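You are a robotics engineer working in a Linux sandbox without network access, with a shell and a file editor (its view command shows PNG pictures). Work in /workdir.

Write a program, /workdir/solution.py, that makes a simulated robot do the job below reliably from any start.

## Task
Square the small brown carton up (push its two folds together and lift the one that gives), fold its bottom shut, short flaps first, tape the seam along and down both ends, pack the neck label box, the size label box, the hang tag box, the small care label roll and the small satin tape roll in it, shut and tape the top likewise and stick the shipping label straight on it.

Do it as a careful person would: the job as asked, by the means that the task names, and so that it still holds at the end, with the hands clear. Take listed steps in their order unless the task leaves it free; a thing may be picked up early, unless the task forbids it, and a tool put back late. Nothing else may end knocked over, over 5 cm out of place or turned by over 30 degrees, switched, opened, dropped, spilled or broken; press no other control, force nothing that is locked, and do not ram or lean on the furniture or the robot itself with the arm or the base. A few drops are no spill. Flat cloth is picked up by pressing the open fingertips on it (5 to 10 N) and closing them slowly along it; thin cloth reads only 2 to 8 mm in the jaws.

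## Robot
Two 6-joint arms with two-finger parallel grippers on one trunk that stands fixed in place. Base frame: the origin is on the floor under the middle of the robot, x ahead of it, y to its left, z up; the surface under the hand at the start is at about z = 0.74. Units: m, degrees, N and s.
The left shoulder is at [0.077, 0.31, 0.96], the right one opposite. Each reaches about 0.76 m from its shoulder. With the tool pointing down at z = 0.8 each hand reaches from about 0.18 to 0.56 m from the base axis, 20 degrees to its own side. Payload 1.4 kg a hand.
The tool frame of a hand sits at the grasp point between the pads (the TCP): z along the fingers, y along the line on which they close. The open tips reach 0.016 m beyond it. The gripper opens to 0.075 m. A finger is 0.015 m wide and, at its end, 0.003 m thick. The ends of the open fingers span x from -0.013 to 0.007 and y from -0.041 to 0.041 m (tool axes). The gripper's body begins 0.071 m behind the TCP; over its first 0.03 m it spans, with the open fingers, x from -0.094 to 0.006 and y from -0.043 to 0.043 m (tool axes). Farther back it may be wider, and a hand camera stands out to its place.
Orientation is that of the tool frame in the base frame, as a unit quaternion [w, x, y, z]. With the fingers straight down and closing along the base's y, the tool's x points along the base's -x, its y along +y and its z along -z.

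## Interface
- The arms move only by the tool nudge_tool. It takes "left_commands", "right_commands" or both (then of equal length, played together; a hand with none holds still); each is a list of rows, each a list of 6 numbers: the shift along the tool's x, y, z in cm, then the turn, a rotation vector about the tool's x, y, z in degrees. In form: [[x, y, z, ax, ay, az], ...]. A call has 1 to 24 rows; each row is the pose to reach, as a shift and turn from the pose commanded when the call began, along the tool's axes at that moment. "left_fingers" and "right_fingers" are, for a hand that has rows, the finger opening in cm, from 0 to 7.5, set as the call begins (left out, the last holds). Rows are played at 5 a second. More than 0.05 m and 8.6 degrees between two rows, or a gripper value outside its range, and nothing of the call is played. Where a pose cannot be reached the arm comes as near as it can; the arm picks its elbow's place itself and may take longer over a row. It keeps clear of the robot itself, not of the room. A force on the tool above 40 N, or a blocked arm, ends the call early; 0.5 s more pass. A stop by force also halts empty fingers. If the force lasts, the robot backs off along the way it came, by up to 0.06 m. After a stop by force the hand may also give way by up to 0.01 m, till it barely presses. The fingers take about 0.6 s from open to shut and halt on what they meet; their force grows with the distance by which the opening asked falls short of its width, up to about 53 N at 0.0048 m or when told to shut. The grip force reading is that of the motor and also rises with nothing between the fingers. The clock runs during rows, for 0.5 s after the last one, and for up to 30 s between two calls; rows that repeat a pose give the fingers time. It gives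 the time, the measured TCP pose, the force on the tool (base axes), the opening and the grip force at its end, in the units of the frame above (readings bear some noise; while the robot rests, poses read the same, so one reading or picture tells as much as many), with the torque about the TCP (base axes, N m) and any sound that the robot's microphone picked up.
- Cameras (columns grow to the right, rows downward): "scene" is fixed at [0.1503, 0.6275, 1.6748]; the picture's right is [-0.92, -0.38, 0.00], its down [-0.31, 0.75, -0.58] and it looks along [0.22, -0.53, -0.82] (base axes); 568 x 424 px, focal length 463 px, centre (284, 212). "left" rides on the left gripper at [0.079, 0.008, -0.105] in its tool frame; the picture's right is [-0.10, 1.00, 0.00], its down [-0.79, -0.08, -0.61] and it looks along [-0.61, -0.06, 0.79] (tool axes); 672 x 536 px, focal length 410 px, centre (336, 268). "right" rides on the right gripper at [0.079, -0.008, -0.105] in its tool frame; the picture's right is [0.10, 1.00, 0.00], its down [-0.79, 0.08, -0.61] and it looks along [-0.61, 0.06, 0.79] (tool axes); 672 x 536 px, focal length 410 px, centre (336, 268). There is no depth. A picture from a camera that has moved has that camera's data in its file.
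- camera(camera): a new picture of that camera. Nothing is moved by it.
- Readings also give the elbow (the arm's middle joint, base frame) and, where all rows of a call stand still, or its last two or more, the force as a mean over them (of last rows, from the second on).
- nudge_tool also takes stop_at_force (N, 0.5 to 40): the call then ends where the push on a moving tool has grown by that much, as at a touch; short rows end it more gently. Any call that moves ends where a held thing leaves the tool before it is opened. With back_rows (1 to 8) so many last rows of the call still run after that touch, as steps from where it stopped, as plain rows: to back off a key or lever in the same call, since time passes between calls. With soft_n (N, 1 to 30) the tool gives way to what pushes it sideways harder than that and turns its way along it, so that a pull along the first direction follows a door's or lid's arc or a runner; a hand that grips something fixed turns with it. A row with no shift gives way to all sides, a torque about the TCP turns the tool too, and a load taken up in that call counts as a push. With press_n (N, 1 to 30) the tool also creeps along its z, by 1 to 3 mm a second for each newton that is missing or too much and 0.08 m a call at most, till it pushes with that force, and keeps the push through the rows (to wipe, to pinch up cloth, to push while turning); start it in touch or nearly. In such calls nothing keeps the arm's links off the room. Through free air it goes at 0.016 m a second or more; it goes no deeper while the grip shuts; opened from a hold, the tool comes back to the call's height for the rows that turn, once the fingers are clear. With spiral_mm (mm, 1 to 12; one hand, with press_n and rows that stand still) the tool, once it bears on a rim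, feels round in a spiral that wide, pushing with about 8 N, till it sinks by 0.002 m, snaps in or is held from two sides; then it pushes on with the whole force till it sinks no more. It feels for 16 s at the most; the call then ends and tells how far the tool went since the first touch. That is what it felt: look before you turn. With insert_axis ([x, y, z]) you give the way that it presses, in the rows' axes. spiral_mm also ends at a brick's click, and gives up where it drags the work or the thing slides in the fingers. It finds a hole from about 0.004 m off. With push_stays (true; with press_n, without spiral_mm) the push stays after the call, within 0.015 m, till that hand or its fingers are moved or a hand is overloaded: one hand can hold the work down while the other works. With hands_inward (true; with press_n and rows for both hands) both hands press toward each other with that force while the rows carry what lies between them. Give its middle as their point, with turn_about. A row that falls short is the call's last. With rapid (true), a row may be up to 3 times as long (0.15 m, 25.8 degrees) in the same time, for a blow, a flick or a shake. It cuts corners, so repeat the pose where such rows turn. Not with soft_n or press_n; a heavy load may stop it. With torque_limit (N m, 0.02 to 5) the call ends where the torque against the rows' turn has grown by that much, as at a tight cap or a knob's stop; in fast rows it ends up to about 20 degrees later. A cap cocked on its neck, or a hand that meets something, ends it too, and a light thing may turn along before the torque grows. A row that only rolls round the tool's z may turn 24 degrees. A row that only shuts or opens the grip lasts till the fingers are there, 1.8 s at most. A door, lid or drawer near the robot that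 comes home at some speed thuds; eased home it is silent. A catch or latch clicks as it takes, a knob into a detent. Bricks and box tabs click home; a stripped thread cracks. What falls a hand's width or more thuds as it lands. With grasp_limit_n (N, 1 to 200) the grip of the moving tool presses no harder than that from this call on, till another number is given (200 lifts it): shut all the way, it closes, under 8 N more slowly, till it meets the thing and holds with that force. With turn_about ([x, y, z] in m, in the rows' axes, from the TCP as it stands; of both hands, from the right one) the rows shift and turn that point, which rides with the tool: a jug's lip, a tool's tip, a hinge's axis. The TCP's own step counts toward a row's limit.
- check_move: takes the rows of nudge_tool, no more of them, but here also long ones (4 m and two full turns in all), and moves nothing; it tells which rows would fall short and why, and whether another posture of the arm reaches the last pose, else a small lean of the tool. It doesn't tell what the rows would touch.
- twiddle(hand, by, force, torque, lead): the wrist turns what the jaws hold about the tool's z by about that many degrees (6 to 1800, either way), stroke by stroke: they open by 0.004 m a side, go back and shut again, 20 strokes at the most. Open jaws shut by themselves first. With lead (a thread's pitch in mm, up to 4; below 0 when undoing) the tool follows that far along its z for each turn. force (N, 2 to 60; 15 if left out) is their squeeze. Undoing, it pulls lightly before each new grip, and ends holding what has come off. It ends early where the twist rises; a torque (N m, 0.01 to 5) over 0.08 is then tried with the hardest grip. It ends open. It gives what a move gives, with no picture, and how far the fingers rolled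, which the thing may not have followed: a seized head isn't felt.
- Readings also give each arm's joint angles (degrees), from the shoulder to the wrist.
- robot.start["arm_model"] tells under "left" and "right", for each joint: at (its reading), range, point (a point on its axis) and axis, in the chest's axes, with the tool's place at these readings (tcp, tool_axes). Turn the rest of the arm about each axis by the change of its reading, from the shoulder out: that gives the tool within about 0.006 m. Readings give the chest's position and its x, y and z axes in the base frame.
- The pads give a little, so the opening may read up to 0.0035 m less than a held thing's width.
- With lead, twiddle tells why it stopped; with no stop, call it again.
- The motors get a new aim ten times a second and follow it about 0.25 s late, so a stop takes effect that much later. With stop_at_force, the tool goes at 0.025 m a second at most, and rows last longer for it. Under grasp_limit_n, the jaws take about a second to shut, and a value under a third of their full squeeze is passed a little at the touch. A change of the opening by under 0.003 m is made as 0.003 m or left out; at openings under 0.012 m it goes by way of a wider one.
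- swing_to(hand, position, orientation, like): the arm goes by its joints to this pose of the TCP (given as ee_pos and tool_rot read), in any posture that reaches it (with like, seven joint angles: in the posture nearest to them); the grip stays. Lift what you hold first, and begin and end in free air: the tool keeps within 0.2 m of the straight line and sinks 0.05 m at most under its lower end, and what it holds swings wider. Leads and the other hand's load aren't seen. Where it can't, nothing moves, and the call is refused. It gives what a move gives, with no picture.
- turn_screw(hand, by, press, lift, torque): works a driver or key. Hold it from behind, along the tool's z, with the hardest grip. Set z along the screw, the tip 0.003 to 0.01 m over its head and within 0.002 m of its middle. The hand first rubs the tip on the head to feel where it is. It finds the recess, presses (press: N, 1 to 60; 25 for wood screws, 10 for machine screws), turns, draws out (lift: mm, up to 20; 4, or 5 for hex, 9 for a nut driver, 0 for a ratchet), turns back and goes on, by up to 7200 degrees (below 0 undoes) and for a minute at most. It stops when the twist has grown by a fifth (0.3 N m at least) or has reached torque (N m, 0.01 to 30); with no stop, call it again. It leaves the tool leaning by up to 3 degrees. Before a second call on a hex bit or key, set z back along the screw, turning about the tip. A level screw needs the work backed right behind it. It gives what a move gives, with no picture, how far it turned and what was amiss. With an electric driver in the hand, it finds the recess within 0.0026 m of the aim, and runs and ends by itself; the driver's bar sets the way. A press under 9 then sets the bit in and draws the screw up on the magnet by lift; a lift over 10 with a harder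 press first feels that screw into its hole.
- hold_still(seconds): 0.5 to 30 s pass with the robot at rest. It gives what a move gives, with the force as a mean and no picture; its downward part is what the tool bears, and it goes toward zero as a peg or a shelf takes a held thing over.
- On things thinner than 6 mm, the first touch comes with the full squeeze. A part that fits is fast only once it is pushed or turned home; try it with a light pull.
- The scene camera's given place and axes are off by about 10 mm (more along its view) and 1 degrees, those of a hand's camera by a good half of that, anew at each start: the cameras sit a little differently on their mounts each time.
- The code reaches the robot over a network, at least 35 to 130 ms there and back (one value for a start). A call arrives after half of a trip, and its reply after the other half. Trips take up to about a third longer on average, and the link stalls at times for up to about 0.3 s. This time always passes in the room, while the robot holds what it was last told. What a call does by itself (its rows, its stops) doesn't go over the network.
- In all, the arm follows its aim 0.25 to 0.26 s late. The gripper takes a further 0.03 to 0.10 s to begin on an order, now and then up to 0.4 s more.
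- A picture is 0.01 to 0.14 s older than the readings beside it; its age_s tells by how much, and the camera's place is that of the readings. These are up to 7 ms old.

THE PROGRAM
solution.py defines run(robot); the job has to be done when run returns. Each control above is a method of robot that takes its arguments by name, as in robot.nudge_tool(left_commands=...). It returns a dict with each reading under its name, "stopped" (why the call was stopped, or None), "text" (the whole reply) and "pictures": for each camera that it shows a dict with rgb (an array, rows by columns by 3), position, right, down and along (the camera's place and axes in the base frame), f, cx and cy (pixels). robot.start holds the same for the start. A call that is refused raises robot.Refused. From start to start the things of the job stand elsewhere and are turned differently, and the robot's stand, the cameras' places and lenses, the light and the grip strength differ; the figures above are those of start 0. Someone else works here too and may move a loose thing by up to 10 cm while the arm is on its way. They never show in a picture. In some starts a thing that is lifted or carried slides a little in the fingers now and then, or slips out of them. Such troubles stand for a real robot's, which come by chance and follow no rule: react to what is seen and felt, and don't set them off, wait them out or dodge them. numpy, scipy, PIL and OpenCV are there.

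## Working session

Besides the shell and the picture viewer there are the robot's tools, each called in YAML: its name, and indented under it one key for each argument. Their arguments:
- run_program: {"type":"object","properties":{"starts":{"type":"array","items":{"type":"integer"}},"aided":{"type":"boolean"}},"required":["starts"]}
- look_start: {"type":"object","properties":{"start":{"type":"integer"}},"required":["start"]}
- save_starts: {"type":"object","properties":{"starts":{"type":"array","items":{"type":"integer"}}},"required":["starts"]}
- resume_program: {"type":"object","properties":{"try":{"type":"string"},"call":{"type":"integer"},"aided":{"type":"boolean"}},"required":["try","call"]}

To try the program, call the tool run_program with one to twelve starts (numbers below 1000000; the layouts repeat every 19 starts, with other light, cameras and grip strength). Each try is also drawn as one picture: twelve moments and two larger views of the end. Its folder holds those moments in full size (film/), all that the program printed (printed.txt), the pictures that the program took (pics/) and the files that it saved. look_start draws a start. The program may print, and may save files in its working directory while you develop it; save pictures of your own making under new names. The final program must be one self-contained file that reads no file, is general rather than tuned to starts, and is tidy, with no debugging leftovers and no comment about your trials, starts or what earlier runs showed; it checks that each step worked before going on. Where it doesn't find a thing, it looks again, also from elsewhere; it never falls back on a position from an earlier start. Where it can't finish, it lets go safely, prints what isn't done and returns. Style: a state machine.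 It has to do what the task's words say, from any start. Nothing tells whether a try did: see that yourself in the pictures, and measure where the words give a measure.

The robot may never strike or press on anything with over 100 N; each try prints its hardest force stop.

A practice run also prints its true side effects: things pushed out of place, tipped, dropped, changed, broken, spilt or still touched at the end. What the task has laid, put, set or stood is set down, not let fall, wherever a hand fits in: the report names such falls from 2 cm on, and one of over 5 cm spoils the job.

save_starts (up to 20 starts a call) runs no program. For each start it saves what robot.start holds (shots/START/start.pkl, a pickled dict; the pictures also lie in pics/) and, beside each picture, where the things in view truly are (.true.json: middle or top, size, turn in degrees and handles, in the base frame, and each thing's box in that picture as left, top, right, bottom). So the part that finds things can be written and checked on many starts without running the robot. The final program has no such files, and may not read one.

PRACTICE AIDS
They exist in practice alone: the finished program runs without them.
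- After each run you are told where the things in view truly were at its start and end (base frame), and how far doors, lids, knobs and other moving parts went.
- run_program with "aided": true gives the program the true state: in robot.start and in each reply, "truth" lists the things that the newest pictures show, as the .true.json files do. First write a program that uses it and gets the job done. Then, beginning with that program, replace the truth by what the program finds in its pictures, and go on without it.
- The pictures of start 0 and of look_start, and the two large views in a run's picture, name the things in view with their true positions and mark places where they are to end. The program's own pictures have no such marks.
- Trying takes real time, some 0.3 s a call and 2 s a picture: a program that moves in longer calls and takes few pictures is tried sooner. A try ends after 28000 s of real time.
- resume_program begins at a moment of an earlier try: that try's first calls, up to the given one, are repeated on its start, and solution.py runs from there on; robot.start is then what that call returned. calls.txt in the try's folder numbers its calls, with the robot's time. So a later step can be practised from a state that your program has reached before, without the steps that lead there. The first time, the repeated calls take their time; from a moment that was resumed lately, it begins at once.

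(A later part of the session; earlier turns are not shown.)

```bash
cd /workdir; cat src/h_eyes.py
```

```text
# ------------------------------------------------------------------------------------------ finding things

PLACE = {'x': 0.015, 'y': 0.015, 'yaw': 6}
HINT, MATCH, SURE = 0.3, 0.55, 0.75
UNSEEN = [block((0.17, -0.9, TABLE), (1.1, 0.9, 0.87)), block((0.62, -0.9, TABLE), (1.1, 0.9, 1.1))]
SURVEY = (((0.36, 0.36), (0.36, -0.47)), ((0.6, 0.32), (0.62, -0.36)), ((0.42, 0.1), (0.62, -0.08)))
OUTSKIRTS = ((0.45, -0.62), (0.2, -0.62), (0.0, -0.65), (0.7, -0.55), (0.38, -0.2), (0.3, 0.52), (0.55, 0.52),
             (0.25, 0.15), (0.72, 0.1))


def unknowns(thing, spreads):
    """A roll has no turn to be seen."""
    return {key: spread for key, spread in spreads.items() if key != 'yaw' or not getattr(thing, 'round', False)}


def find(thing, views, spreads, others):
    """Searches whole pictures for a thing; its best fit and how well that matches."""
    evidence = [Evidence(view, thing, others) for view in views]
    marks = [apply(inverse(pose(rot_z(thing.yaw), (thing.x, thing.y, 0))), mark) for mark in thing.marks()]
    points = np.vstack(marks)
    middle, size = (points.min(0) + points.max(0)) / 2, np.ptp(points[:, :2], axis=0).max()
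    parts = [mark.mean(0) for mark in marks] if len(marks) < 3 else [middle]

    def guess(point, yaw, part=middle):
        return thing.placed((*(point - rot_z(yaw) @ part)[:2], yaw))

    def promise(point):
        near = sorted(evidence, key=lambda item: -item.amount(point, size / 2))[:3]
        guesses = [guess(point, yaw, part) for yaw in yaws for part in parts]
        covers = [sum(item.overlap(each.marks()) for item in near) for each in guesses]
        order = np.argsort(covers)[::-1]
        area = sum(item.view.cover(guesses[order[0]].marks()).sum() for item in near)
        return max(covers) / (1 + area), [guesses[k] for k in order[:4]], near

    spreads = unknowns(thing, {**spreads, 'x': size / 6, 'y': size / 6, 'yaw': 15})
    yaws = range(-thing.period // 2, thing.period // 2, 20) if 'yaw' in spreads else [thing.yaw]
    patches = [(abs(math.log(count / (1 + item.view.cover(guess(point, 0).marks()).sum()))), point)
               for item in evidence for point, count in item.view.blobs(item.score > 0, middle[2])]
    spots, best = [], (thing, 0.0)
    for misfit, point in sorted(patches, key=lambda patch: patch[0]):
        if misfit < 1.5 and len(spots) < 30 and all(math.dist(point, spot) > size / 3 for spot in spots):
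            spots.append(point)
    for _, guesses, near in sorted(map(promise, spots), key=lambda lead: -lead[0])[:4]:
        rough = max((search(each, near, spreads) for each in guesses), key=lambda result: result[1])[0]
        best = max(best, refine(rough, near, spreads), key=lambda result: result[1])
        if best[1] > SURE:
            break
    return best


class Table:
    """Where the table top is, from the pixels that show it and those that show the floor beside it."""
    CORNER, CELL = vec(-0.2, -0.85), 0.01

    def __init__(self, views):
        cells = np.stack(np.meshgrid(np.arange(102), np.arange(155), 0, indexing='ij'), -1)[:, :, 0]
        cells = cells * self.CELL + (*self.CORNER, TABLE)
        top, floor = (sum(lookup(view.has(colour), view.pixels(cells)).astype(int) for view in views)
                      for colour in (Colour.TABLE, Colour.FLOOR))
        mask = cv2.morphologyEx((top > 3 * floor).astype(np.uint8), cv2.MORPH_OPEN, disc(2))
        _, labels, stats, _ = cv2.connectedComponentsWithStats(mask)
        areas = stats[1:, 4]
        if not len(areas) or areas.max() < 500:
            raise Setback('the table was not seen')
        large = np.isin(labels, 1 + np.flatnonzero(areas > areas.max() / 4)).astype(np.uint8)
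        inside = cv2.fillConvexPoly(np.zeros_like(mask), cv2.convexHull(cv2.findNonZero(large)), 1)
        inside[cv2.morphologyEx((floor > top).astype(np.uint8), cv2.MORPH_OPEN, disc(2)) > 0] = 0
        within, without = (cv2.distanceTransform(part, cv2.DIST_L2, 5) for part in (inside, 1 - inside))
        self.depth = (within - without) * self.CELL

    def margin(self, points):
        """How far inside the table's edge each point lies."""
        cells = np.clip(np.rint((points[..., :2] - self.CORNER) / self.CELL), 0, np.subtract(self.depth.shape, 1))
        return self.depth[cells[..., 0].astype(int), cells[..., 1].astype(int)]


def patch(x, y):
    return lattice([block((x - 0.15, y - 0.15, TABLE), (x + 0.15, y + 0.15, TABLE))], 0.075)


class Eyes:
    """Takes the hand cameras to where they see things, and keeps the scene up to date."""

    def __init__(self, rig, scene):
        self.rig, self.scene = rig, scene

    def shoot(self, subjects, boxes, distances=(0.42, 0.56), elevations=(50, 88), earlier=(), side=EZ):
        """A picture by each arm of the points given for it, rather from one side and not as the earlier ones."""
        goals = {}
        for arm, points in subjects.items():
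            other = self.rig.other(arm)
            Q, cameras, shown = viewpoints(arm, points, distances, elevations, boxes,
                                           other.balls(goals.get(other, other.aim)))
            novelty = np.min([np.linalg.norm(cameras[:, :3, 3] - view.camera[:3, 3], axis=1) for view in earlier]
                             + [np.full(len(Q), 0.15)], axis=0)
            merit = 4 * shown + 8 * novelty - cameras[:, :3, 2] @ side - np.abs(Q - arm.aim).max(1) / 150
            if len(Q):
                goals[arm] = Q[np.argmax(merit)]
        if goals:
            self.rig.travel(goals, boxes, grip=OPEN, rest=1)
        return [self.rig.photograph(arm) for arm in goals]

    def survey(self):
        """Calibrates the arms against the flat carton, finds every thing and gives the table."""
        self.scene.clear()
        views = [view for spots in SURVEY
                 for view in self.shoot({arm: patch(*spot) for arm, spot in zip(self.rig.arms, spots)}, UNSEEN)]
        blank = self.rough_blank(views)
        for arm in self.rig.arms:
            views += self.walk_round(arm, blank)
        self.scene.note(calibrate(self.rig.arms, views, blank))
        board, quality = find(Board(0, 0, 0), views, {}, self.scene.values())
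        if quality > HINT:
            self.scene.note(board)
        plainest_first = sorted(GOODS, key=lambda good: isinstance(good, PrintedRoll))
        for thing in (Gun(0.45, -0.5, 0), Label(0.6, -0.3, 0), *plainest_first):
            self.seek(thing, views, self.rig.arms, UNSEEN)
        label = self.scene['shipping label']
        feeder = max((Feeder(label.x, label.y, label.yaw + turn) for turn in (0, 180)),
                     key=lambda each: sum((view.cover(each.solids()) & view.has(each.colour)).sum() for view in views))
        self.scene.note(label.placed(self.scene.note(feeder).place))
        return Table(views)

    @staticmethod
    def rough_blank(views):
        """The flat carton is by far the largest patch of card."""
        patches = [(size * math.dist(point, view.camera[:3, 3]) ** 2, point) for view in views
                   for point, size in view.blobs(view.has(Colour.CARD), TABLE)]
        if not patches:
            raise Setback('the flat carton was not found')
        point = max(patches, key=lambda each: each[0])[1]
        evidence = [Evidence(view, Carton(0, 0, 0)) for view in views]
        guesses = [Carton(*(point + rot_z(yaw) @ EY * WIDTH / 2)[:2], yaw) for yaw in range(-50, 51, 25)]
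        return max((search(guess, evidence, {'x': 0.04, 'y': 0.04, 'yaw': 15}) for guess in guesses),
                   key=lambda result: result[1])[0]

    def walk_round(self, arm, blank):
        """Pictures of the flat carton from postures as unlike each other as can be."""
        other = self.rig.other(arm)
        self.rig.travel({other: other.rest}, UNSEEN)
        points = np.array([blank.at(0, y, z) for y in np.linspace(-0.185, 0.185, 6) for z in (-0.127, 0.127)])
        Q, _, shown = viewpoints(arm, points, (0.27, 0.48), (38, 88), UNSEEN, other.balls(other.aim))
        if not len(Q):
            raise Setback('the flat carton cannot be looked at')
        Q, chosen, views = Q[shown >= min(0.7, np.percentile(shown, 80))], [arm.aim], []
        for _ in range(8):
            unlike = np.linalg.norm((Q[:, None] - np.array(chosen)) * (1.5, 1.5, 1, 1, 1.5, 0.6), axis=2).min(1)
            chosen.append(Q[np.argmax(unlike)])
        while len(chosen) > 1:
            nearest = 1 + np.argmin(np.abs(np.array(chosen[1:]) - arm.aim).max(1))
            self.rig.travel({arm: chosen.pop(nearest)}, UNSEEN, rest=1)
            views.append(self.rig.photograph(arm))
        return views

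    def seek(self, thing, views, arms, boxes):
        """Finds a thing in the pictures at hand, or else looks over the table for it, adding to them."""
        def nearest(spot):
            return min(arms, key=lambda arm: math.dist(arm.root[:2], spot))

        spots = sorted([*OUTSKIRTS, *sum(SURVEY, ())], key=lambda spot: math.dist(spot, thing.place[:2]))
        new, others = views, self.scene.others(thing)
        while True:
            found, quality = find(thing, new, {}, others) if new else (None, 0.0)
            if HINT < quality < SURE:
                closer = self.inspect(found, [nearest(found.place[:2])], boxes, earlier=views)
                found, quality = find(thing, closer, {}, others)
                views += closer
            if quality > MATCH:
                return self.scene.note(found)
            if not spots:
                raise Setback(f'the {thing.name} was not found')
            spot = spots.pop(0)
            new = self.shoot({nearest(spot): patch(*spot)}, boxes + self.scene.boxes(), (0.36, 0.56), earlier=views)
            views += new

    def inspect(self, thing, arms, boxes, further=0.0, earlier=()):
        """Pictures of a thing from as near as shows the whole of it."""
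        points = thing.points()[::3 if isinstance(thing, Carton) else 1]
        size = np.ptp(points, axis=0).max()
        distances = (0.17 + 0.45 * size + further, 0.3 + 0.6 * size + further)
        return self.shoot(dict.fromkeys(arms, points), boxes + self.scene.boxes(), distances, (40, 80), earlier)

    def match(self, states, views, spreads):
        """The thing as the pictures show it, starting from the states that it may be in; or None."""
        others, spreads, best = self.scene.others(states[0]), unknowns(states[0], spreads), (None, MATCH)
        for fitting, state in itertools.product((fit, find), states):
            found, quality = fitting(state, views, spreads, others)
            if quality > best[1]:
                best = replace(found, yaw=state.yaw + wrap(found.yaw - state.yaw, state.period)), quality
            if best[1] > SURE or (best[0] and state is states[-1]):
                return self.scene.note(best[0])
        return None

    def sight(self, thing, arms, otherwise=(), **spreads):
        """A thing that is expected in that state, or else in others, or None; spreads name what may differ."""
        views = []
        self.scene.note(thing)
        for further in (0.0, 0.08):
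            views += self.inspect(thing, arms, [], further, views)
            found = views and self.match([thing, *otherwise], views, {**PLACE, **spreads})
            if found:
                return found
        return None

    def look(self, thing, arms, otherwise=(), **spreads):
        """Like sight, but a thing that is not where it was is searched for."""
        found = self.sight(thing, arms, otherwise, **spreads)
        if not found and isinstance(thing, Carton):
            raise Setback('the carton does not look as it should')
        return found or self.seek(thing, [], arms, [])

    def glance(self, good, arm):
        """A last look from where the hand hovers, in case the good has been moved meanwhile."""
        found = self.match([good], [self.rig.photograph(arm)], {**PLACE, 'base': 0.003})
        if found:
            self.scene.note(replace(found, base=TABLE))
        return found

    def taped(self, points, aside, normal, arm):
        """Whether the points on the carton are redder than the card aside of them, or glint; None if unseen."""
        for view in self.shoot({arm: points}, self.scene.boxes(), (0.2, 0.36), (20, 85), side=3 * unit(normal + EZ)):
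            beside = np.vstack([points + aside, points - aside])
            facing = unit(view.camera[:3, 3] - points.mean(0)) @ normal > 0.2
            if facing and min(view.shows(points), view.shows(beside)) > 0.4:
                red, green, blue = np.log(view.colours(points) / np.median(view.colours(beside), axis=0)).T
                return np.mean((red - green > 0.08) | (blue > 0.25)) > 0.8
        return None
```

```bash
cd /workdir; cat src/i_handling.py
```

```text
# ------------------------------------------------------------------------------ how the hands take the carton

DRAG_SPOTS = {'left': [(x, y) for y in (0.06, 0.0) for x in (-0.03, -0.08, 0.03, 0.09)],
              'right': [(x, y) for y in (-0.19, -0.14) for x in (0.0, -0.06, 0.05, 0.1)]}
OVERBEND, SPRUNG, HANGING, SHUT = 112, 53, 44, 64


def drag_poses(arm, blanks, spot, turn):
    """The fingertips on one spot of the flat carton, as it passes through these places."""
    points = [blank.over(*spot, 0.009) for blank in blanks]
    return [tip_at(down(arm.bearing(point) + turn, 14 * cos(turn), -14 * sin(turn)), point) for point in points]


def fence_pose(tube, wall):
    """The left fingertips against the left fold of the lying tube; the hand leans off the rising wall."""
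    lean = np.interp(wall, (20, 60, 100), (-13, -30, -52))
    return tip_at(down(tube.yaw, 0, lean), tube.over(0, LENGTH / 2 + 0.005, 0.001))


def arc_pose(tube, wall):
    """The right fingertips beside the right fold, which rises on an arc."""
    lean, out, low = (np.interp(wall, (2, 7, 30, 70, 130), values)
                      for values in ((-8, -8, 0, 12, 30), (6, 6, 5, 4, 12), (8, 6, 10, 16, 16)))
    fold = vec(0, -LENGTH / 2 - WIDTH * cos(wall), CARD + WIDTH * sin(wall))
    return tip_at(down(tube.yaw, 0, lean), tube.over(*(fold - vec(0, out, low) / 1000)))


def righting_poses(tube, stood, slant):
    """The way in to the upper bottom flap of the lying tube, and the swing that stands it up."""
    def hand(pitch, yaw, point):
        return tip_at(rot_z(yaw) @ rot(EY, pitch) @ rot_z(slant) @ axes(EX, -EY), point)

    start = tube.over(-0.097, -WIDTH * cos(tube.wall), 1.5 * CARD + WIDTH * sin(tube.wall))
    end = stood.at(*stood.across / 2)
    entry = [hand(35, tube.yaw, start + tube.toward(d)) for d in ((-0.06, 0, 0.04), (-0.035, -0.01, 0), ZERO)]
    swing = [hand(35, tube.yaw, start + EZ * 0.045)]
    for pitch, height in ((42, 0.24), (60, 0.275), (80, 0.265), (93, 0.245), (93, 0.222)):
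        share = np.interp(pitch, (35, 80), (0, 1))
        x, y, _ = start + (end - start) * share
        swing.append(hand(pitch, tube.yaw + (stood.yaw - tube.yaw) * share, vec(x, y, TABLE + height)))
    return entry, swing


def pinch_pose(arm, carton, lift=0.0):
    """The fingers about the standing short flap on the arm's side."""
    point = carton.at(0, arm.side * (LENGTH + CARD) / 2, SHORT_HINGE + FLAP - 0.028 + lift)
    return tip_at(down(carton.yaw + carton.wall - 90, 35), point)


def passing(start, end, step=0.015, turn=4.0):
    """The states through which a carton passes, the last one included."""
    def state(carton):
        return vec(carton.x, carton.y, carton.yaw, carton.yaw + carton.wall)

    return [replace(end.placed(values), wall=values[3] - values[2])
            for values in steps(state(start), state(end), vec(step, step, turn, turn))]


def sheared(stood):
    """The standing tube pushed past square, to the stop of its folds, so that it then stays square."""
    return replace(stood, x=stood.x + 0.027, y=stood.y + 0.01, yaw=stood.yaw - 33, wall=138.0)


@dataclass(frozen=True)
class Fold:
    """Folds a flap by pressing the slanted edge of the shut fingers down on its free edge.

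    The push is nearly vertical, so it pins the carton rather than shoving it. Lean, pitch and force are
    given at the flap angles KNOTS; bias is the share of the force that goes along the flap's edge.
    """
    flap: str
    along: float
    leans: tuple
    pitches: tuple
    forces: tuple
    bias: float = 0.0
    KNOTS, TILTS, EDGE = (0, 17, 45, 58, 80, 92), (16, 18, 18, 16, 6, 0), 0.021

    @property
    def short(self):
        return self.flap in ('left', 'right')

    def point(self, angle, out):
        """A point on the outside of the flap, that far from its hinge."""
        o = FLAPS[self.flap]
        span, hinge, way = (LENGTH, SHORT_HINGE, EX) if self.short else (WIDTH, LONG_HINGE, EY)
        return (o * (span + CARD) / 2 + EZ * hinge + way * self.along
                + (EZ * cos(angle) - o * sin(angle)) * out + (o * cos(angle) + EZ * sin(angle)) * 0.002)

    def pose(self, carton, angle):
        o = FLAPS[self.flap]
        lean, pitch = (np.interp(angle, self.KNOTS, values) for values in (self.leans, self.pitches))
        R = rot(-EY if self.short else -EX, pitch) @ axes(o * sin(lean) - EZ * cos(lean), o)
        lower = -np.sign(R[2, 1]) * min(1, pitch / 10)
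        slant = vec(-0.677, 0.13 * lower, -0.736)
        rise, run = R @ slant @ EZ, -R @ slant @ o
        flush, out = 90 - azimuth((run, rise)), FLAP - self.EDGE * math.hypot(run, rise)
        touch = self.point(min(angle, flush), FLAP) + self.point(max(angle, flush), out) - self.point(flush, out)
        return carton.frame @ pose(R, touch - R @ (vec(-0.003, 0.003 * lower, 0.017) + self.EDGE * slant))

    def push(self, carton, angle):
        tilt, force = (np.interp(angle, self.KNOTS, values) for values in (self.TILTS, self.forces))
        way = -FLAPS[self.flap] * sin(tilt) - EZ * cos(tilt) + (EX if self.short else EY) * self.bias
        return carton.toward(way) * force

    def press(self, arm, carton, start, end):
        angles = steps(start, end, 6.5)
        return arm.along([self.pose(carton, a) for a in angles], [self.push(carton, a) for a in angles])


RIGHT_FOLD = Fold('right', -0.01, (26,) * 6, (24, 22, 18.5, 17, 14.5, 12.5), (2.5, 6.5, 4.8, 4, 3.5, 3.5), -0.12)
LEFT_FOLD = Fold('left', -0.023, (30, 30, 30, 30, 34, 37), (18, 15, 9.5, 7, 3, 3), (2.5, 6.5, 4.8, 4, 6, 6))
BRIDGE = Fold('left', -0.017, (31,) * 6, (6,) * 6, (3.5,) * 6)
FAR_FOLD = Fold('far', 0.084, (13, 13, 10, 5, -3, -5), (47, 48, 55, 60, 61, 60), (3, 9.5, 6.8, 6, 6.2, 7))
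NEAR_FOLD = Fold('near', 0.055, (21, 21, 21, 22, 31, 35.5), (25, 25, 21, 18, 12, 12), (3, 10, 6.8, 6.6, 7.4, 8.4))


def pin_pose(carton):
    """The right fingertips on the far flap, to keep it shut while the near one is folded."""
    return tip_at(down(carton.yaw, 38, 30), carton.at(0.035, -0.085, LID))


def cage_pose(arm, carton, out=0.0, up=0.0):
    """The half open fingers about a corner of the shut carton; the two hands take opposite corners."""
    pitch, inset = (22, 0.013) if arm.side > 0 else (31, 0.011)
    corner = vec(-WIDTH / 2 - CARD, LENGTH / 2 + CARD, 0) + unit(EX - EY) * (inset - out)
    point = carton.at(*corner * arm.side + EZ * (LID - 0.019 + up))
    return tip_at(rot(rot_z(arm.bearing(point)) @ -EY, pitch) @ down(carton.yaw - 45), point)


SPIT_GRIP, SPIT_CLEAR, SPIT_DOWN, SPIT_ROLL = 0.105, 0.15, 0.074, 165


def spit_pose(arm, carton, height, roll, out=0.0):
    """The shut fingertips on an end wall, by which the hands roll the carton over as on a spit."""
    z = -arm.side * EY * cos(15) + (EX * sin(55) - EZ * cos(55)) * sin(15)
    R = rot_z(carton.yaw) @ axes(z, rot(EY, roll - 60) @ -EZ)
    return tip_at(R, carton.over(0, arm.side * (LENGTH / 2 + CARD + out), height))


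# ------------------------------------------------------------------- how they take the gun, goods and label

HOVER = 0.045
TURNING_GRIP = pose(rot(EY, -12) @ np.diag([-1.0, 1, -1]), (-0.085, -0.019, -0.003))
TAPING_GRIP = pose(np.diag([1.0, -1, -1]), (-0.037, -0.019, -0.005))
ROLLER = vec(0.1415, -0.0505, 0)
GUN_LOAD, GUN_SAG, HANDLE = (0.45, vec(0.062, -0.01, 0)), vec(0.002, 0.002, 0.007), 0.022
GUN_BALLS = np.array([(*apply(inverse(TAPING_GRIP), ball[:3]), ball[3]) for ball in (
    *((0.038 + 0.03 * cos(a), 0.008 + 0.03 * sin(a), 0, 0.03) for a in range(0, 360, 60)),
    *((*ROLLER[:2], z, 0.014) for z in (-0.015, 0.015)), (0.12, -0.03, 0, 0.028),
    *((x, -0.019, 0, 0.02) for x in (-0.14, -0.11, -0.08, -0.05)))])

# The roller's way: its place along the seam and over the top, the gun's lean, and the push along and up.
TAPE_START = np.array([(-0.16, 0, -10, 0, 0), (-0.14, -0.041, -10, 0, 0), (-0.1255, -0.041, -10, 1, 0)])
TAPE_CATCH = np.array([(-0.1255, -0.041, -10, 5, 0), (-0.1255, -0.03, -10, 5, 0)])
TAPE_RISE = np.array([TAPE_CATCH[-1], (-0.1255, -0.004, -8, 3.5, 0), (-0.1255, 0.016, -5, 0, 0),
                      (-0.11, 0.02, 0, 0, 0), (-0.108, 0.012, 0, 0, -5), (-0.03, 0.012, 5, 1, -5)])
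TAPE_FALL = np.array([TAPE_RISE[-1], (0.03, 0.012, 20, 0, -5), (0.07, 0.012, 54, 0, -5), (0.1, 0.012, 54, 0, -5),
                      (0.112, 0.012, 54, 0, -3), (0.13, 0.004, 54, 0, 0), (0.13, -0.01, 54, 0, 0),
                      (0.1255, -0.01, 54, -4.5, -1), (0.1255, -0.043, 54, -4.5, 0)])
TAPE_CUT = np.array([TAPE_FALL[-1], (0.1255, -0.043, 54, 0, 0), (0.15, -0.043, 54, 0, 0), (0.17, 0.05, 20, 0, 0)])


def taping_pose(carton, along, over, lean):
    R = np.column_stack([(0, -sin(lean), -cos(lean)), (0, -cos(lean), sin(lean)), -EX])
    return shifted(carton.frame @ pose(R, vec(0, along, LID + over) - R @ ROLLER) @ TAPING_GRIP, GUN_SAG)


def rolling(arm, carton, way, step):
    rows = [row for a, b in zip(way, way[1:]) for row in steps(a, b, vec(step, step, 5, 9, 9))]
    poses = [taping_pose(carton, *row[:3]) for row in rows]
    forces = [carton.toward((0, *row[3:])) for row in rows]
    lever = apply(inverse(TAPING_GRIP), ROLLER)
    return arm.along(poses, [np.r_[force, np.cross(T[:3, :3] @ lever, force)] for T, force in zip(poses, forces)])


def anchor_poses(carton):
    """Ways for the left hand to pin the carton beside the seam while the gun rolls down the left end."""
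    return [tip_at(down(carton.yaw + yaw, pitch) @ rot_z(roll), carton.at(0.056, 0.08, LID))
            for yaw in (-120, -135, -105) for pitch in (55, 63, 45) for roll in (0, -20, 20, -40, 40)]


@dataclass(frozen=True)
class Grasp:
    """A hand about a good, across its width; the fingers point along its x, that far beyond its middle.

    A hand that comes askew turns the good into line as it shuts.
    """
    arm: Arm
    good: Good
    pitch: float
    offset: float = 0.0
    skew: float = 0.0

    @property
    def opening(self):
        return OPEN if self.skew else min(OPEN, self.good.size[1] + 0.022)

    def aligned(self, good):
        x, y, _ = good.over(self.offset, 0, 0) - rot_z(good.yaw + self.skew) @ EX * self.offset
        return good.placed((x, y, good.yaw + self.skew))

    def pose(self, good):
        point = good.at(self.offset + 0.007 * math.tan(rad(max(self.pitch, 0))), 0, good.size[2] - 0.016)
        return tip_at(down(good.yaw, self.pitch), point)

    def reach(self, good=None):
        T = self.pose(good or self.aligned(self.good))
        return Reach(self.arm, [T, raised(T, 0.03)], self.opening, gap=0.006)


@dataclass(frozen=True)
class Berth:
    """A good's place on the carton's middle line: how far right of its middle and how far above its floor."""
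    along: float
    layer: float
    pitch: float
    offset: float

    def holding(self, good, carton):
        x, y, z = carton.over(0, -self.along, 2 * CARD + 0.0005 + self.layer)
        return replace(good, x=x, y=y, yaw=carton.yaw - 90, base=z)


BERTHS = {'neck label box': Berth(0.058, 0, 46, 0.018), 'size label box': Berth(0.069, 0.034, 46, 0.007),
          'hang tag box': Berth(-0.044, 0, -3, 0.031), 'care label roll': Berth(-0.004, 0.036, 3, 0),
          'satin tape roll': Berth(-0.066, 0.036, -7, 0)}


def threaded(arm, start, width, held, carton):
    """Poses from inside the carton up past its standing flaps, each as clear of them as reach allows."""
    changes = np.array(list(itertools.product(np.linspace(-1, 1, 5), (-1, 0, 1), np.linspace(-1, 1, 5), (-1, 0, 1))))
    ahead, aside, boxes, poses = carton.toward(EY), carton.toward(EX), carton.boxes()[:8], [start]
    shifts = changes[:, :2] @ (0.01 * ahead, 0.004 * aside) + EZ * 0.018
    turns = turned(changes[:, 2:] @ (5 * aside, 2 * ahead))
    while poses[-1][2, 3] < TABLE + 0.235:
        R, p = turns @ poses[-1][:3, :3], poses[-1][:3, 3] + shifts
        Q, room = arm.solve(R, p)
        gaps = box_gaps(*arm.balls(Q, width, held), boxes).min(1)
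        merit = (np.minimum(gaps, 0.016) / 0.003 + np.minimum(room, 12) / 2
                 + np.minimum(arm.solve(R, p + EZ * 0.04)[1], 12) / 8 - 0.1 * (changes ** 2).sum(1))
        poses.append(pose(R[np.argmax(merit)], p[np.argmax(merit)]))
    return poses


LABEL_PINCH, LABEL_ACROSS = 0.018, 0.038


def peeling_poses(label, slant):
    """The way in to the overhanging end of the label, and the way off the feeder with it."""
    R = rot_z(label.yaw + slant) @ rot(EY, 18) @ axes(EX, EY)
    return [tip_at(R, label.at(LABEL_PINCH - 0.05 - back, 0, up))
            for back, up in ((0.045, 0), (0, 0), (0.04, 0.02), (0.09, 0.06))]


def laying_pose(carton, slant, up):
    """The right hand holding the label aslant, with its free end on the far flap."""
    R, free = rot_z(carton.yaw + 90) @ rot(EY, 28) @ rot_z(slant) @ axes(EX, EY), 0.1 - LABEL_PINCH
    return tip_at(R, carton.at(LABEL_ACROSS, 0.05 - free * cos(28), LID + free * sin(28) + up))


def stuck_label(carton):
    x, y, z = carton.at(LABEL_ACROSS, 0, LID)
    return Label(x, y, carton.yaw + 90, z)


def dab_pose(carton, along, across=0.0):
    return tip_at(down(carton.yaw - 90, 40), carton.at(LABEL_ACROSS + across, along, LID))
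```

```bash
cd /workdir; cat src/j_layout.py
```

```text
# --------------------------------------------------------------------------------- where each step takes place

SHIFTS = sorted(itertools.product(np.arange(-0.08, 0.061, 0.02), np.arange(-0.08, 0.161, 0.02), (0, -8, 8)))
GOODS_TOP = TABLE + 0.048


def gap(points, boxes):
    return box_gaps(points[None], 0.0, boxes).min()


def low(points):
    return KDTree(np.vstack([points[points[:, 2] < GOODS_TOP, :2], (9, 9)]))


def stood_up(blank):
    x, y, _ = blank.over(-0.037, 0.008, 0)
    return Carton(x, y, blank.yaw, 'inverted', HANGING)


class Layout:
    """Chooses a station for each step, within reach and clear of what must stay."""

    def __init__(self, rig, scene, table):
        self.arms = self.left, self.right = rig.arms
        self.scene, self.table = scene, table
        gun = scene['tape gun']
        self.fixed = scene.boxes(scene['carton'], gun, *GOODS)
        self.parked = self.parking(gun)
        self.before, after = self.fixed + gun.boxes(), self.fixed + self.parked.boxes()
        self.blank = self.station(Carton(0.42, 0.01, -3), self.erecting, self.before)
        self.bottom = self.station(Carton(0.41, -0.02, 43, 'inverted', 90), self.closing, after)
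        self.spit = self.station(Carton(0.39, 0.01, 0, 'inverted', 90), self.turning, after)
        self.top = self.station(Carton(0.41, -0.02, 43, 'upright', 90), self.closing, after)
        cartons = passing(sheared(stood_up(self.blank)), self.bottom) + passing(self.bottom, self.spit)
        points = [lattice(carton.boxes()) for carton in cartons]
        for cartons, reaches in (self.erecting(self.blank), self.closing(self.bottom), self.turning(self.spit)):
            points += [lattice(carton.boxes()) for carton in cartons] + [reach.points() for reach in reaches]
        self.needed = np.vstack(points)

    def merit(self, cartons, reaches, boxes):
        points = lattice([box for carton in cartons for box in carton.boxes()], 0.04)
        value = min(1.0, gap(points, TRUNK + boxes) / 0.02,
                    1 + self.table.margin(np.array([carton.over(0, 0, 0) for carton in cartons])).min() / 0.04 - 3)
        return min([value] + [reach.ease(boxes) for reach in reaches])

    def station(self, nominal, script, boxes):
        def cost(carton):
            return 4 * math.dist(carton.place[:2], nominal.place[:2]) + abs(carton.yaw - nominal.yaw) / 60

        return easiest([nominal.placed(nominal.place + shift) for shift in SHIFTS],
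                       lambda carton: self.merit(*script(carton), boxes), cost)[0]

    def erecting(self, blank):
        walls, stood = (2, 30, 70, OVERBEND), stood_up(blank)
        standing = [stood, replace(stood, yaw=stood.yaw - 5, wall=90.0), sheared(stood)]
        reaches = [Reach(self.left, [fence_pose(blank, wall) for wall in walls]),
                   Reach(self.right, [arc_pose(blank, wall) for wall in walls]),
                   Reach(self.right, sum(self.righting(replace(blank, wall=SPRUNG), stood), [])[2:], 0.05)]
        reaches += [Reach(arm, [pinch_pose(arm, carton, 0.01) for carton in standing], 0.04) for arm in self.arms]
        return [replace(blank, wall=wall) for wall in walls] + standing, reaches

    def righting(self, tube, stood):
        def merit(parts):
            entry, swing = parts
            return min(self.right.room(entry[2:] + swing) / 8, 1, Reach(self.right, entry, 0.06).clearance([]))

        return max((righting_poses(tube, stood, slant) for slant in (30, 25, 35, 20, 40)), key=merit)

    def closing(self, carton):
        reaches = [Reach(arm, [pinch_pose(arm, carton, 0.01)], 0.04) for arm in self.arms]
        for arm, folds in ((self.right, (RIGHT_FOLD, LEFT_FOLD)), (self.left, (FAR_FOLD, NEAR_FOLD))):
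            reaches += [Reach(arm, [fold.pose(carton, angle) for angle in (0, 20, 45, 95)])
                        for fold in folds]
        way = [*TAPE_START[:2], TAPE_RISE[3], *TAPE_FALL[[0, 2]], *TAPE_CUT[2:]]
        reaches += [Reach(self.right, [BRIDGE.pose(carton, 100), pin_pose(carton)]),
                    Reach(self.right, [taping_pose(carton, *row[:3]) for row in way], HANDLE, GUN_BALLS)]
        if carton.stance == 'inverted':
            reaches += self.caging(carton)
        else:
            slant = self.label_slant(self.scene['shipping label'], carton)
            reaches += [Reach(self.right, [laying_pose(carton, slant, up) for up in (-0.008, 0.04)], 0.015)]
        return [carton], reaches

    def caging(self, carton):
        return [Reach(arm, [cage_pose(arm, carton), cage_pose(arm, carton, 0.015, 0.04)], 0.05) for arm in self.arms]

    def turning(self, carton):
        upright = replace(carton, stance='upright')
        stages = ((SPIT_GRIP, 0, 0.02), (SPIT_CLEAR, 0), (SPIT_CLEAR, 80), (SPIT_CLEAR, SPIT_ROLL),
                  (SPIT_DOWN, SPIT_ROLL), (SPIT_DOWN, SPIT_ROLL, 0.025))
        reaches = [Reach(arm, [spit_pose(arm, carton, *stage) for stage in stages]) for arm in self.arms]
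        reaches += [Reach(arm, [pinch_pose(arm, upright, 0.01)], 0.04) for arm in self.arms]
        berths = [(good, BERTHS[good.name]) for good in GOODS]
        reaches.append(Reach(self.left, [Grasp(self.left, good, berth.pitch, berth.offset).pose(
            berth.holding(good, upright)) for good, berth in berths], 0.06))
        return [carton, upright], reaches + self.caging(carton)

    def label_slant(self, label, carton):
        """The angle at which the hand takes the label, so that it can both peel it off and lay it."""
        boxes = self.scene.boxes(carton, label, self.scene['label feeder'], self.parked, *GOODS)
        boxes += self.parked.boxes() + carton.shut().boxes()

        def merit(slant):
            laying = [laying_pose(carton, slant, up) for up in (-0.008, 0.04)]
            return min(Reach(self.right, peeling_poses(label, slant), 0.03).ease(boxes), self.right.room(laying) / 6)

        return easiest(range(-60, 16, 15), merit, lambda slant: abs(slant + 30) / 200)[0]

    def parking(self, gun):
        """Where the gun waits, turned so that the wrist can take it the way round that taping needs."""
        shape = apply(inverse(gun.frame), lattice(gun.boxes()))

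        def merit(place):
            grips = [place.frame @ grip for grip in (TURNING_GRIP, TAPING_GRIP)]
            value = min(Reach(self.right, grips + [raised(T, 0.05) for T in grips], 0.05).ease(self.fixed),
                        self.table.margin(place.at(0.04, 0, 0)) / 0.06,
                        1.5 + self.table.margin(apply(place.frame, shape)).min() / 0.06)
            way = [T @ inverse(TURNING_GRIP) for T in line(gun.frame @ TURNING_GRIP, grips[0], 0.03, 15)]
            return min(value, gap(np.vstack([apply(T, shape) for T in way]), self.fixed) / 0.025)

        def cost(place):
            inward = apply(place.frame, shape)[:, 1].max() + 0.35
            return math.dist(place.place[:2], gun.place[:2]) + 4 * max(0, inward) + abs(place.yaw - gun.yaw) / 500

        spots = itertools.product(np.arange(-0.1, 0.53, 0.025), np.arange(-0.7, -0.39, 0.025))
        places = [Gun(x, y, gun.yaw + wrap(self.right.bearing(vec(x, y)) + turn - gun.yaw))
                  for x, y in spots for turn in (76, 90, -76)]
        return easiest(places, merit, cost)[0]

    def route(self, blank):
        """The places through which the flat carton is dragged to its station."""
        end = self.blank
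        vias = (blank, replace(blank, yaw=end.yaw), replace(end, yaw=blank.yaw), replace(blank, y=end.y))
        routes = [passing(blank, via, turn=3) + passing(via, end, turn=3) for via in vias]
        return min(routes, key=lambda route: len(route) / 2000 + sum(
            max(0, 0.015 - gap(lattice(carton.boxes(), 0.04), self.before)) for carton in route))

    def keep_out(self, blank):
        """The points near the table that the carton and the hands pass before the packing."""
        points = np.vstack([self.needed, *(lattice(carton.boxes()) for carton in (blank, *self.route(blank)))])
        return low(points)

    def dragging(self, arm, route):
        options = [(k / 50 + abs(turn) / 200, drag_poses(arm, route, spot, turn))
                   for k, spot in enumerate(DRAG_SPOTS[arm.name]) for turn in (0, -45, 45)]
        return easiest(options, lambda option: Reach(arm, option[1]).ease(self.before),
                       lambda option: option[0])[0][1]

    def anchor(self, carton):
        """The way of pinning the carton that leaves most room for the gun and the arm that holds it."""
        way = self.right.joints([taping_pose(carton, *row[:3]) for row in (*TAPE_FALL, *TAPE_CUT[:-1])])
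        passing_arm, walls = self.right.balls(way, HANDLE, GUN_BALLS), self.scene.boxes(carton)

        def merit(T):
            reach = Reach(self.left, [T])
            return min(reach.ease(FIXTURES + walls), ball_gaps(*reach.balls(), *passing_arm).min() / 0.025)

        return easiest(anchor_poses(carton), merit)[0]


def grasps(arm, good, boxes, pitches=(10, 25, -5, 40, 52, -20), offsets=(0.0,), skews=(0.0,)):
    """The ways in which an arm can take a good as it stands, the plainest first."""
    bearing = arm.bearing(good.place)
    along = bearing + wrap(good.yaw - bearing, 180)
    yaws = [bearing + turn for turn in (0, -30, 30, -60, 60, -90, 90)] if good.round else [along, along + 180]
    for skew, offset, yaw, pitch in itertools.product(skews, offsets, yaws, pitches):
        grasp = Grasp(arm, replace(good, yaw=yaw), pitch, offset, skew)
        if grasp.reach().ease(boxes) > 0.6:
            yield grasp


class Stowage:
    """Keeps the goods that wait to be packed out of the way, and where the left hand can fetch them."""
    DIRECT, HANDY, AWKWARD, STRANDED = range(4)

    def __init__(self, layout, waiting, carton, keep_out=None):
        self.arms, self.scene, self.table = layout.arms, layout.scene, layout.table
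        self.waiting, self.carton = [self.scene[name] for name in waiting], carton
        self.keep_out = keep_out or low(lattice(carton.boxes()))

    def later(self, good):
        """What is on the table when it is this good's turn."""
        packed = self.waiting[:[other.name for other in self.waiting].index(good.name) + 1]
        return self.scene.boxes(self.carton, *packed) + self.carton.boxes()

    def fetching(self, good, boxes):
        """How easily the good is then fetched, and the grasp."""
        berth, (left, right) = BERTHS[good.name], self.arms
        for grade, ways in enumerate((grasps(left, good, boxes, [berth.pitch], [berth.offset]),
                                      grasps(left, good, boxes), grasps(right, good, boxes))):
            for grasp in ways:
                return grade, grasp
        return self.STRANDED, None

    def in_the_way(self, good, margin=0.012):
        return self.keep_out.query(lattice(good.boxes())[:, :2])[0].min() < margin

    def misplaced(self):
        return [good for good in self.waiting
                if self.in_the_way(good) or self.fetching(good, self.later(good))[0] == self.STRANDED]

    def takings(self, good):
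        """Some ways to take a good now, with either hand."""
        boxes, end = self.scene.boxes(good), good.size[0] / 2 - 0.014
        odd = {} if good.round else {'offsets': (0.0, -end, end), 'skews': (0, -15, 15, -25, 25)}
        ways = [grasp for arm in self.arms for grasp in itertools.islice(grasps(arm, good, boxes, **odd), 6)]
        return sorted(ways, key=lambda grasp: abs(grasp.skew) / 10 + bool(grasp.offset))

    def places(self, good):
        """Free places on the table for a good, turned in various ways."""
        left, boxes = self.arms[0], self.scene.boxes(good)
        points = lattice(TRUNK[:1] + boxes)
        taken = KDTree(points[points[:, 2] < TABLE + 0.2, :2])
        spots = np.array(list(itertools.product(np.arange(0.2, 0.74, 0.02), np.arange(-0.4, 0.6, 0.02))))
        spots = spots[(self.table.margin(spots) > 0.03) & (taken.query(spots)[0] > 0.045)]
        for spot, turn in itertools.product(spots, (0,) if good.round else (0, -30, 30, -60, 60)):
            place = good.placed((*spot, left.bearing(spot) + turn))
            outline = place.solids()[0] if good.round else lattice(place.boxes(), 0.05)
            fresh = math.dist(spot, good.place[:2]) > 0.02 or abs(wrap(place.yaw - good.yaw, 180)) > 20
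            if fresh and taken.query(outline[:, :2])[0].min() > 0.026 and self.table.margin(outline).min() > 0.01:
                yield place

    def relocation(self, good):
        """A grasp and a better place for a good, or None."""
        def badness(place):
            if self.in_the_way(place, 0.012 if place is good else 0.02):
                return 9
            hindering = any(lane.query(lattice(place.boxes())[:, :2])[0].min() < 0.015 for lane in lanes)
            return (0, 1, 2, 8)[self.fetching(place, later)[0]] + 1.5 * hindering

        def carrying(place):
            for grasp, turn in itertools.product(takings, (0, -40, 40) if good.round else (0, 180)):
                bearing = grasp.arm.bearing(place.place)
                there = replace(place, yaw=bearing + turn + (0 if good.round else wrap(place.yaw - bearing, 180)))
                if grasp.reach(there).ease(now) > 0.8:
                    return grasp, there
            return None

        def merit(place):
            value = badness(place)
            return 1.0 - value if value < present and carrying(place) else -99.0

        def cost(place):
            return math.dist(place.place[:2], good.place[:2]) + 2 * max(0, 0.08 - self.table.margin(place.place))

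        earlier = itertools.takewhile(lambda other: other.name != good.name, self.waiting)
        fetchings = [self.fetching(other, self.later(other))[1] for other in earlier if not self.in_the_way(other)]
        lanes = [low(grasp.reach().points()) for grasp in fetchings if grasp]
        now, later, takings = self.scene.boxes(good), self.later(good), self.takings(good)
        present, places = badness(good), list(self.places(good))
        place, value = easiest(places, merit, cost) if takings and places else (None, -99)
        return carrying(place) if value > -90 else None
```

```bash
cd /workdir; sed -n 1,290p src/k_job.py
```

```text
# ------------------------------------------------------------------------------------------------ the job

def require(condition, trouble):
    if not condition:
        raise Setback(trouble)


def near(thing, other, distance, angle):
    return math.dist(thing.place[:2], other.place[:2]) < distance and abs(wrap(thing.yaw - other.yaw)) < angle


class Job:
    """The state machine. A state is a method that does one step and returns the next state."""
    SETBACKS, VISITS = 5, 30
    STEPS = ('carton squared up', 'bottom shut and taped', 'goods packed', 'top shut and taped', 'label stuck on',
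             'tape gun put back')

    def __init__(self, robot):
        self.rig, self.scene = Rig(robot), Scene()
        self.eyes, self.layout = Eyes(self.rig, self.scene), None
        self.arms = self.left, self.right = self.rig.arms
        self.state, self.done = self.survey, set()
        self.setbacks, self.visits = collections.Counter(), collections.Counter()
        self.unpacked, self.gun_home, self.taken_at = [good.name for good in GOODS], None, {}

    def run(self):
        while self.state:
            self.step()
        missing = [step for step in self.STEPS if step not in self.done]
        print('Not done: ' + '; '.join(missing) if missing else 'The job is done.')

    def step(self):
        name = self.state.__name__
        key = name, len(self.done), len(self.unpacked)
        self.visits[key] += 1
        try:
            require(self.visits[key] <= self.VISITS, 'no headway')
            self.state = self.state()
        except Setback as setback:
            print(f'{name}: {setback}')
            self.setbacks[key] += 1
            self.let_go()
            self.state = self.after_setback(name) if self.setbacks[key] <= self.SETBACKS else self.after_failure(name)

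    def after_setback(self, name):
        """Most states look first and can simply be tried again; the others go by way of one that does."""
        detours = {self.review_tube: ('square_up', 'stand_up'), self.review_station: ('bring_to_station',),
                   self.review_flaps: ('fold_short_flaps', 'fold_far_flap', 'fold_near_flap', 'tape', 'check_tape'),
                   self.review_turn: ('turn_over', 'pack'), self.check_label: ('stick_label',)}
        return next((review for review, names in detours.items() if name in names), self.state)

    def after_failure(self, name):
        if name == 'withdraw':
            return None
        return self.return_gun if self.gun_home and name != 'return_gun' else self.withdraw

    @property
    def carton(self):
        return self.scene['carton']

    @property
    def station(self):
        return self.layout.bottom if self.carton.stance == 'inverted' else self.layout.top

    # Moves that several states use.

    def play(self, *motions, **options):
        self.rig.play(*motions, **options)

    def move(self, goals, grip=None, past=(), rest=0):
        self.rig.travel(goals, self.scene.boxes(*past), grip, rest=rest)

    def lift(self, *arms, height=0.04):
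        """Takes the push off and draws the hands up, and back if they cannot go straight up."""
        def way_out(arm):
            T = arm.goal
            ends = [shifted(raised(T, height * up), -T[:3, 2] * height * (1 - up)) for up in (1, 0.5, 0)]
            return next((end for end in ends if arm.room(end) > 2), ends[-1])

        self.play(*(arm.to(way_out(arm), push=[ZERO]) for arm in arms))

    def take(self, arm, T, width, held, load=None, limit=200):
        """Goes down from the hover, grips, lifts and makes sure that the thing has come along."""
        self.play(arm.to(raised(T, 0.025), T))
        self.play(arm.stay(5, grip=0.0), grasp_limit_n=limit)
        require(abs(arm.width - width) < 0.007, 'the fingers did not close on the thing')
        arm.held, arm.load, self.taken_at[arm] = held, load, T
        self.play(arm.to(raised(T, 0.05)))
        require(abs(arm.width - width) < 0.007, 'the thing slipped out')

    def release(self, arm, opening):
        arm.load = None
        self.play(arm.stay(1))
        self.play(arm.stay(3, grip=min(opening, OPEN)), grasp_limit_n=200)
        arm.held = None

    def put(self, arm, T, past=()):
        """Sets what the hand holds down on the table."""
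        width = arm.width
        self.move({arm: raised(T, 0.05)}, past=past)
        require(abs(arm.width - width) < 0.007, 'the thing slipped out')
        self.play(arm.to(raised(T, 0.002), step=0.012))
        self.release(arm, width + 0.024)
        self.lift(arm, height=0.055)

    def let_go(self):
        for arm in self.arms:
            with contextlib.suppress(Setback):
                if arm.held is not None and arm.width > 0.01:
                    self.put(arm, self.taken_at[arm])
            arm.held = arm.load = None
        with contextlib.suppress(Setback):
            self.play(*(arm.stay(3, [ZERO], min(OPEN, arm.width + 0.015)) for arm in self.arms), grasp_limit_n=200)
        for arm in self.arms:
            with contextlib.suppress(Setback):
                for _ in range(4):
                    self.lift(arm)
                    if box_gaps(*arm.balls(arm.aim), self.scene.boxes() or FIXTURES).min() > 0.005:
                        break

    def pick(self, grasp):
        arm, good = grasp.arm, grasp.good
        other = self.rig.other(arm)
        self.move({arm: raised(grasp.pose(grasp.aligned(good)), HOVER), other: other.rest}, grasp.opening, rest=2)
        seen = self.eyes.glance(good, arm)
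        if not seen:
            self.eyes.look(good, [arm])
        require(seen and near(seen, good, 0.03, 15), f'the {good.name} is not where it was')
        good = grasp.aligned(seen)
        T = grasp.pose(good)
        self.take(arm, T, good.size[1], good.balls(T), limit=15)
        return good

    def relocate(self, grasp, place):
        good = self.pick(grasp)
        self.put(grasp.arm, grasp.pose(place), [good])
        if not self.eyes.glance(self.scene.note(place), grasp.arm):
            self.eyes.look(place, [grasp.arm])

    # The states.

    def survey(self):
        for arm in self.arms:
            self.rig.synchronise(arm, 0.005)
        table = self.eyes.survey()
        self.layout = Layout(self.rig, self.scene, table)
        return self.clear_space

    def clear_space(self):
        """Moves the goods out of the room that the carton and the hands need."""
        packing = replace(self.layout.spit, stance='upright')
        stowage = Stowage(self.layout, self.unpacked, packing, self.layout.keep_out(self.carton))
        for good in stowage.misplaced():
            if relocation := stowage.relocation(good):
                self.relocate(*relocation)
                return self.clear_space
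            print(f'there is no better place for the {good.name} yet')
        return self.drag_blank

    def drag_blank(self):
        """Slides the flat carton to its station under the fingertips of both hands."""
        blank = self.eyes.look(self.carton, self.arms)
        if near(blank, self.layout.blank, 0.018, 6):
            return self.square_up
        route = [blank, *self.layout.route(blank)]
        ways = {arm: self.layout.dragging(arm, route) for arm in self.arms}
        self.move({arm: raised(way[0], 0.04) for arm, way in ways.items()}, 0.0)
        self.play(*(arm.to(way[0]) for arm, way in ways.items()))
        self.play(*(arm.stay(2, -4 * EZ) for arm in self.arms))
        strides = {arm: np.diff(np.array(way)[:, :3, 3], axis=0) for arm, way in ways.items()}
        self.scene.note(route[-1])
        self.play(*(arm.along(way[1:], [2.8 * d / max(np.linalg.norm(d), 0.004) - 4 * EZ for d in strides[arm]])
                    for arm, way in ways.items()))
        self.lift(*self.arms)
        return self.drag_blank

    def square_up(self):
        """Pushes the two folds together and lifts the right one, well past square since the card springs back."""
        tube, left, right = self.carton, self.left, self.right
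        inward = {arm: tube.toward(-EY * arm.side) for arm in self.arms}
        guides = {left: fence_pose, right: arc_pose}
        beside = {arm: shifted(guides[arm](tube, 2), -0.011 * inward[arm] - 0.001 * EZ) for arm in self.arms}
        self.move({arm: raised(T, 0.04) for arm, T in beside.items()}, 0.0)
        self.play(*(arm.to(T, step=0.012) for arm, T in beside.items()))
        self.play(*(arm.stay(2, -3.5 * EZ) for arm in self.arms))
        floor = {arm: np.clip(arm.lag[2], -0.004, 0.004) for arm in self.arms}

        def guided(arm, wall):
            return raised(guides[arm](tube, wall), floor[arm])

        def squeeze(arm, wall):
            return inward[arm] * np.interp(wall, (8, 14, 25, 50, 100), (25, 20, 8, 3, 2)) - EZ * (arm is left)

        self.play(*(arm.to(guided(arm, tube.wall), step=0.004, push=[2 * inward[arm]]) for arm in self.arms))
        self.play(*(arm.stay(8, squeeze(arm, tube.wall)) for arm in self.arms))
        stages = [tube.wall] + [wall for wall in (8, 14, 25, 50, OVERBEND) if wall > tube.wall + 1]
        for start, end in zip(stages, stages[1:]):
            walls = steps(start, end, 1.5 if end < 15 else 3)
            self.play(*(arm.along([guided(arm, wall) for wall in walls], [squeeze(arm, wall) for wall in walls])
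                        for arm in self.arms))
            require(right.lag @ inward[right] < 0.03, 'the fingertips slid off the fold')
        self.scene.note(replace(tube, wall=SPRUNG))
        self.rig.wait(1)
        self.play(right.along([guided(right, wall) for wall in steps(OVERBEND, 40, 4)], ZERO))
        self.play(*(arm.to(shifted(arm.goal, 0.04 * EZ - 0.05 * inward[arm]), push=[ZERO]) for arm in self.arms))
        return self.review_tube

    def review_tube(self):
        """Sees how far the tube has got: still flat, open, or standing."""
        stood = stood_up(self.layout.blank)
        lying = self.carton if self.carton.stance == 'lying' else replace(self.layout.blank, wall=SPRUNG)
        tube = self.eyes.look(self.carton, self.arms, [stood, replace(lying, wall=8.0), lying], wall=12)
        if tube.stance != 'lying':
            return self.bring_to_station
        if tube.wall > 38:
            return self.stand_up
        if tube.wall < 6:
            self.scene.note(replace(tube, wall=2.0))
            return self.drag_blank
        return self.square_up

    def stand_up(self):
        """Pinches the upper bottom flap and swings the tube up to stand on its top flaps."""
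        right, stood = self.right, stood_up(self.layout.blank)
        entry, swing = self.layout.righting(self.carton, stood)
        self.move({self.left: self.left.rest, right: entry[0]}, 0.06)
        self.play(right.to(*entry[1:], step=0.02))
        self.play(right.along(padded(line(entry[-1], swing[0], 0.012), 6), grip=0.0))
        require(right.width > 0.001, 'the fingers missed the flap')
        self.scene.note(stood)
        self.play(right.to(*swing[1:-1], step=0.018))
        self.play(right.to(swing[-1], step=0.01))
        self.play(right.stay(3, grip=0.04))
        self.play(right.to(shifted(swing[-1], EZ * 0.01 - swing[-1][:3, 2] * 0.04)))
        return self.review_tube

    def bring_to_station(self):
        """Carries the carton by its short flaps to where it is shut, and sets its corners square."""
        carton, station = self.carton, self.station
        if near(carton, station, 0.02, 6) and abs(carton.wall - 90) < 6:
            self.done.add('carton squared up')
            return self.park_gun
        lift, pull = (0.012, 2 * EZ) if carton.stance == 'upright' else (0.006, ZERO)
        self.move({arm: pinch_pose(arm, carton, HOVER) for arm in self.arms}, 0.04)
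        self.play(*(arm.to(pinch_pose(arm, carton)) for arm in self.arms))
        self.play(*(arm.stay(4, grip=0.0) for arm in self.arms))
        require(min(arm.width for arm in self.arms) > 0.001, 'the fingers missed a flap')
        self.play(*(arm.to(pinch_pose(arm, carton, lift), step=0.006, push=pull) for arm in self.arms))
        stops = [replace(station, wall=91.0)]
        if carton.wall < 80:
            stops.insert(0, sheared(stood_up(self.layout.blank)))
        for stop in stops:
            route = passing(self.carton, stop)
            self.scene.note(stop)
            self.play(*(arm.along([pinch_pose(arm, each, lift) for each in route]) for arm in self.arms))
            if stop is not stops[-1]:
                self.rig.wait(7)
        self.play(*(arm.to(pinch_pose(arm, self.carton), step=0.006, push=ZERO) for arm in self.arms))
        self.play(*(arm.stay(3, grip=0.04) for arm in self.arms))
        self.lift(*self.arms, height=HOVER)
        return self.review_station

    def review_station(self):
        self.eyes.look(self.carton, self.arms, wall=6)
        return self.bring_to_station

    def swing_gun(self, place):
        """Turns the gun on the table by its handle."""
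        right = self.right
        gun = self.eyes.look(self.scene['tape gun'], [right])
        self.gun_home = self.gun_home or gun
        if near(gun, place, 0.02, 8):
            return True
        self.move({right: raised(gun.frame @ TURNING_GRIP, 0.06)}, 0.05)
        start, end = gun.frame @ TURNING_GRIP, place.frame @ TURNING_GRIP
        self.play(right.to(start))
        self.play(right.stay(4, grip=0.0))
        require(abs(right.width - HANDLE) < 0.005, 'the fingers missed the handle')
        self.scene.note(place)
        self.play(right.to(raised(start, 0.02), raised(end, 0.02), end, step=0.012))
        self.play(right.stay(3, grip=0.05))
        self.lift(right, height=0.06)
        return False

    def park_gun(self):
        return self.fold_short_flaps if self.swing_gun(self.layout.parked) else self.park_gun

    def begin_fold(self, arm, fold):
        """Brings the slant of the fingers up to a flap from its outside; gives the flap's angle."""
        angle = min(getattr(self.carton, fold.flap), 40)
```

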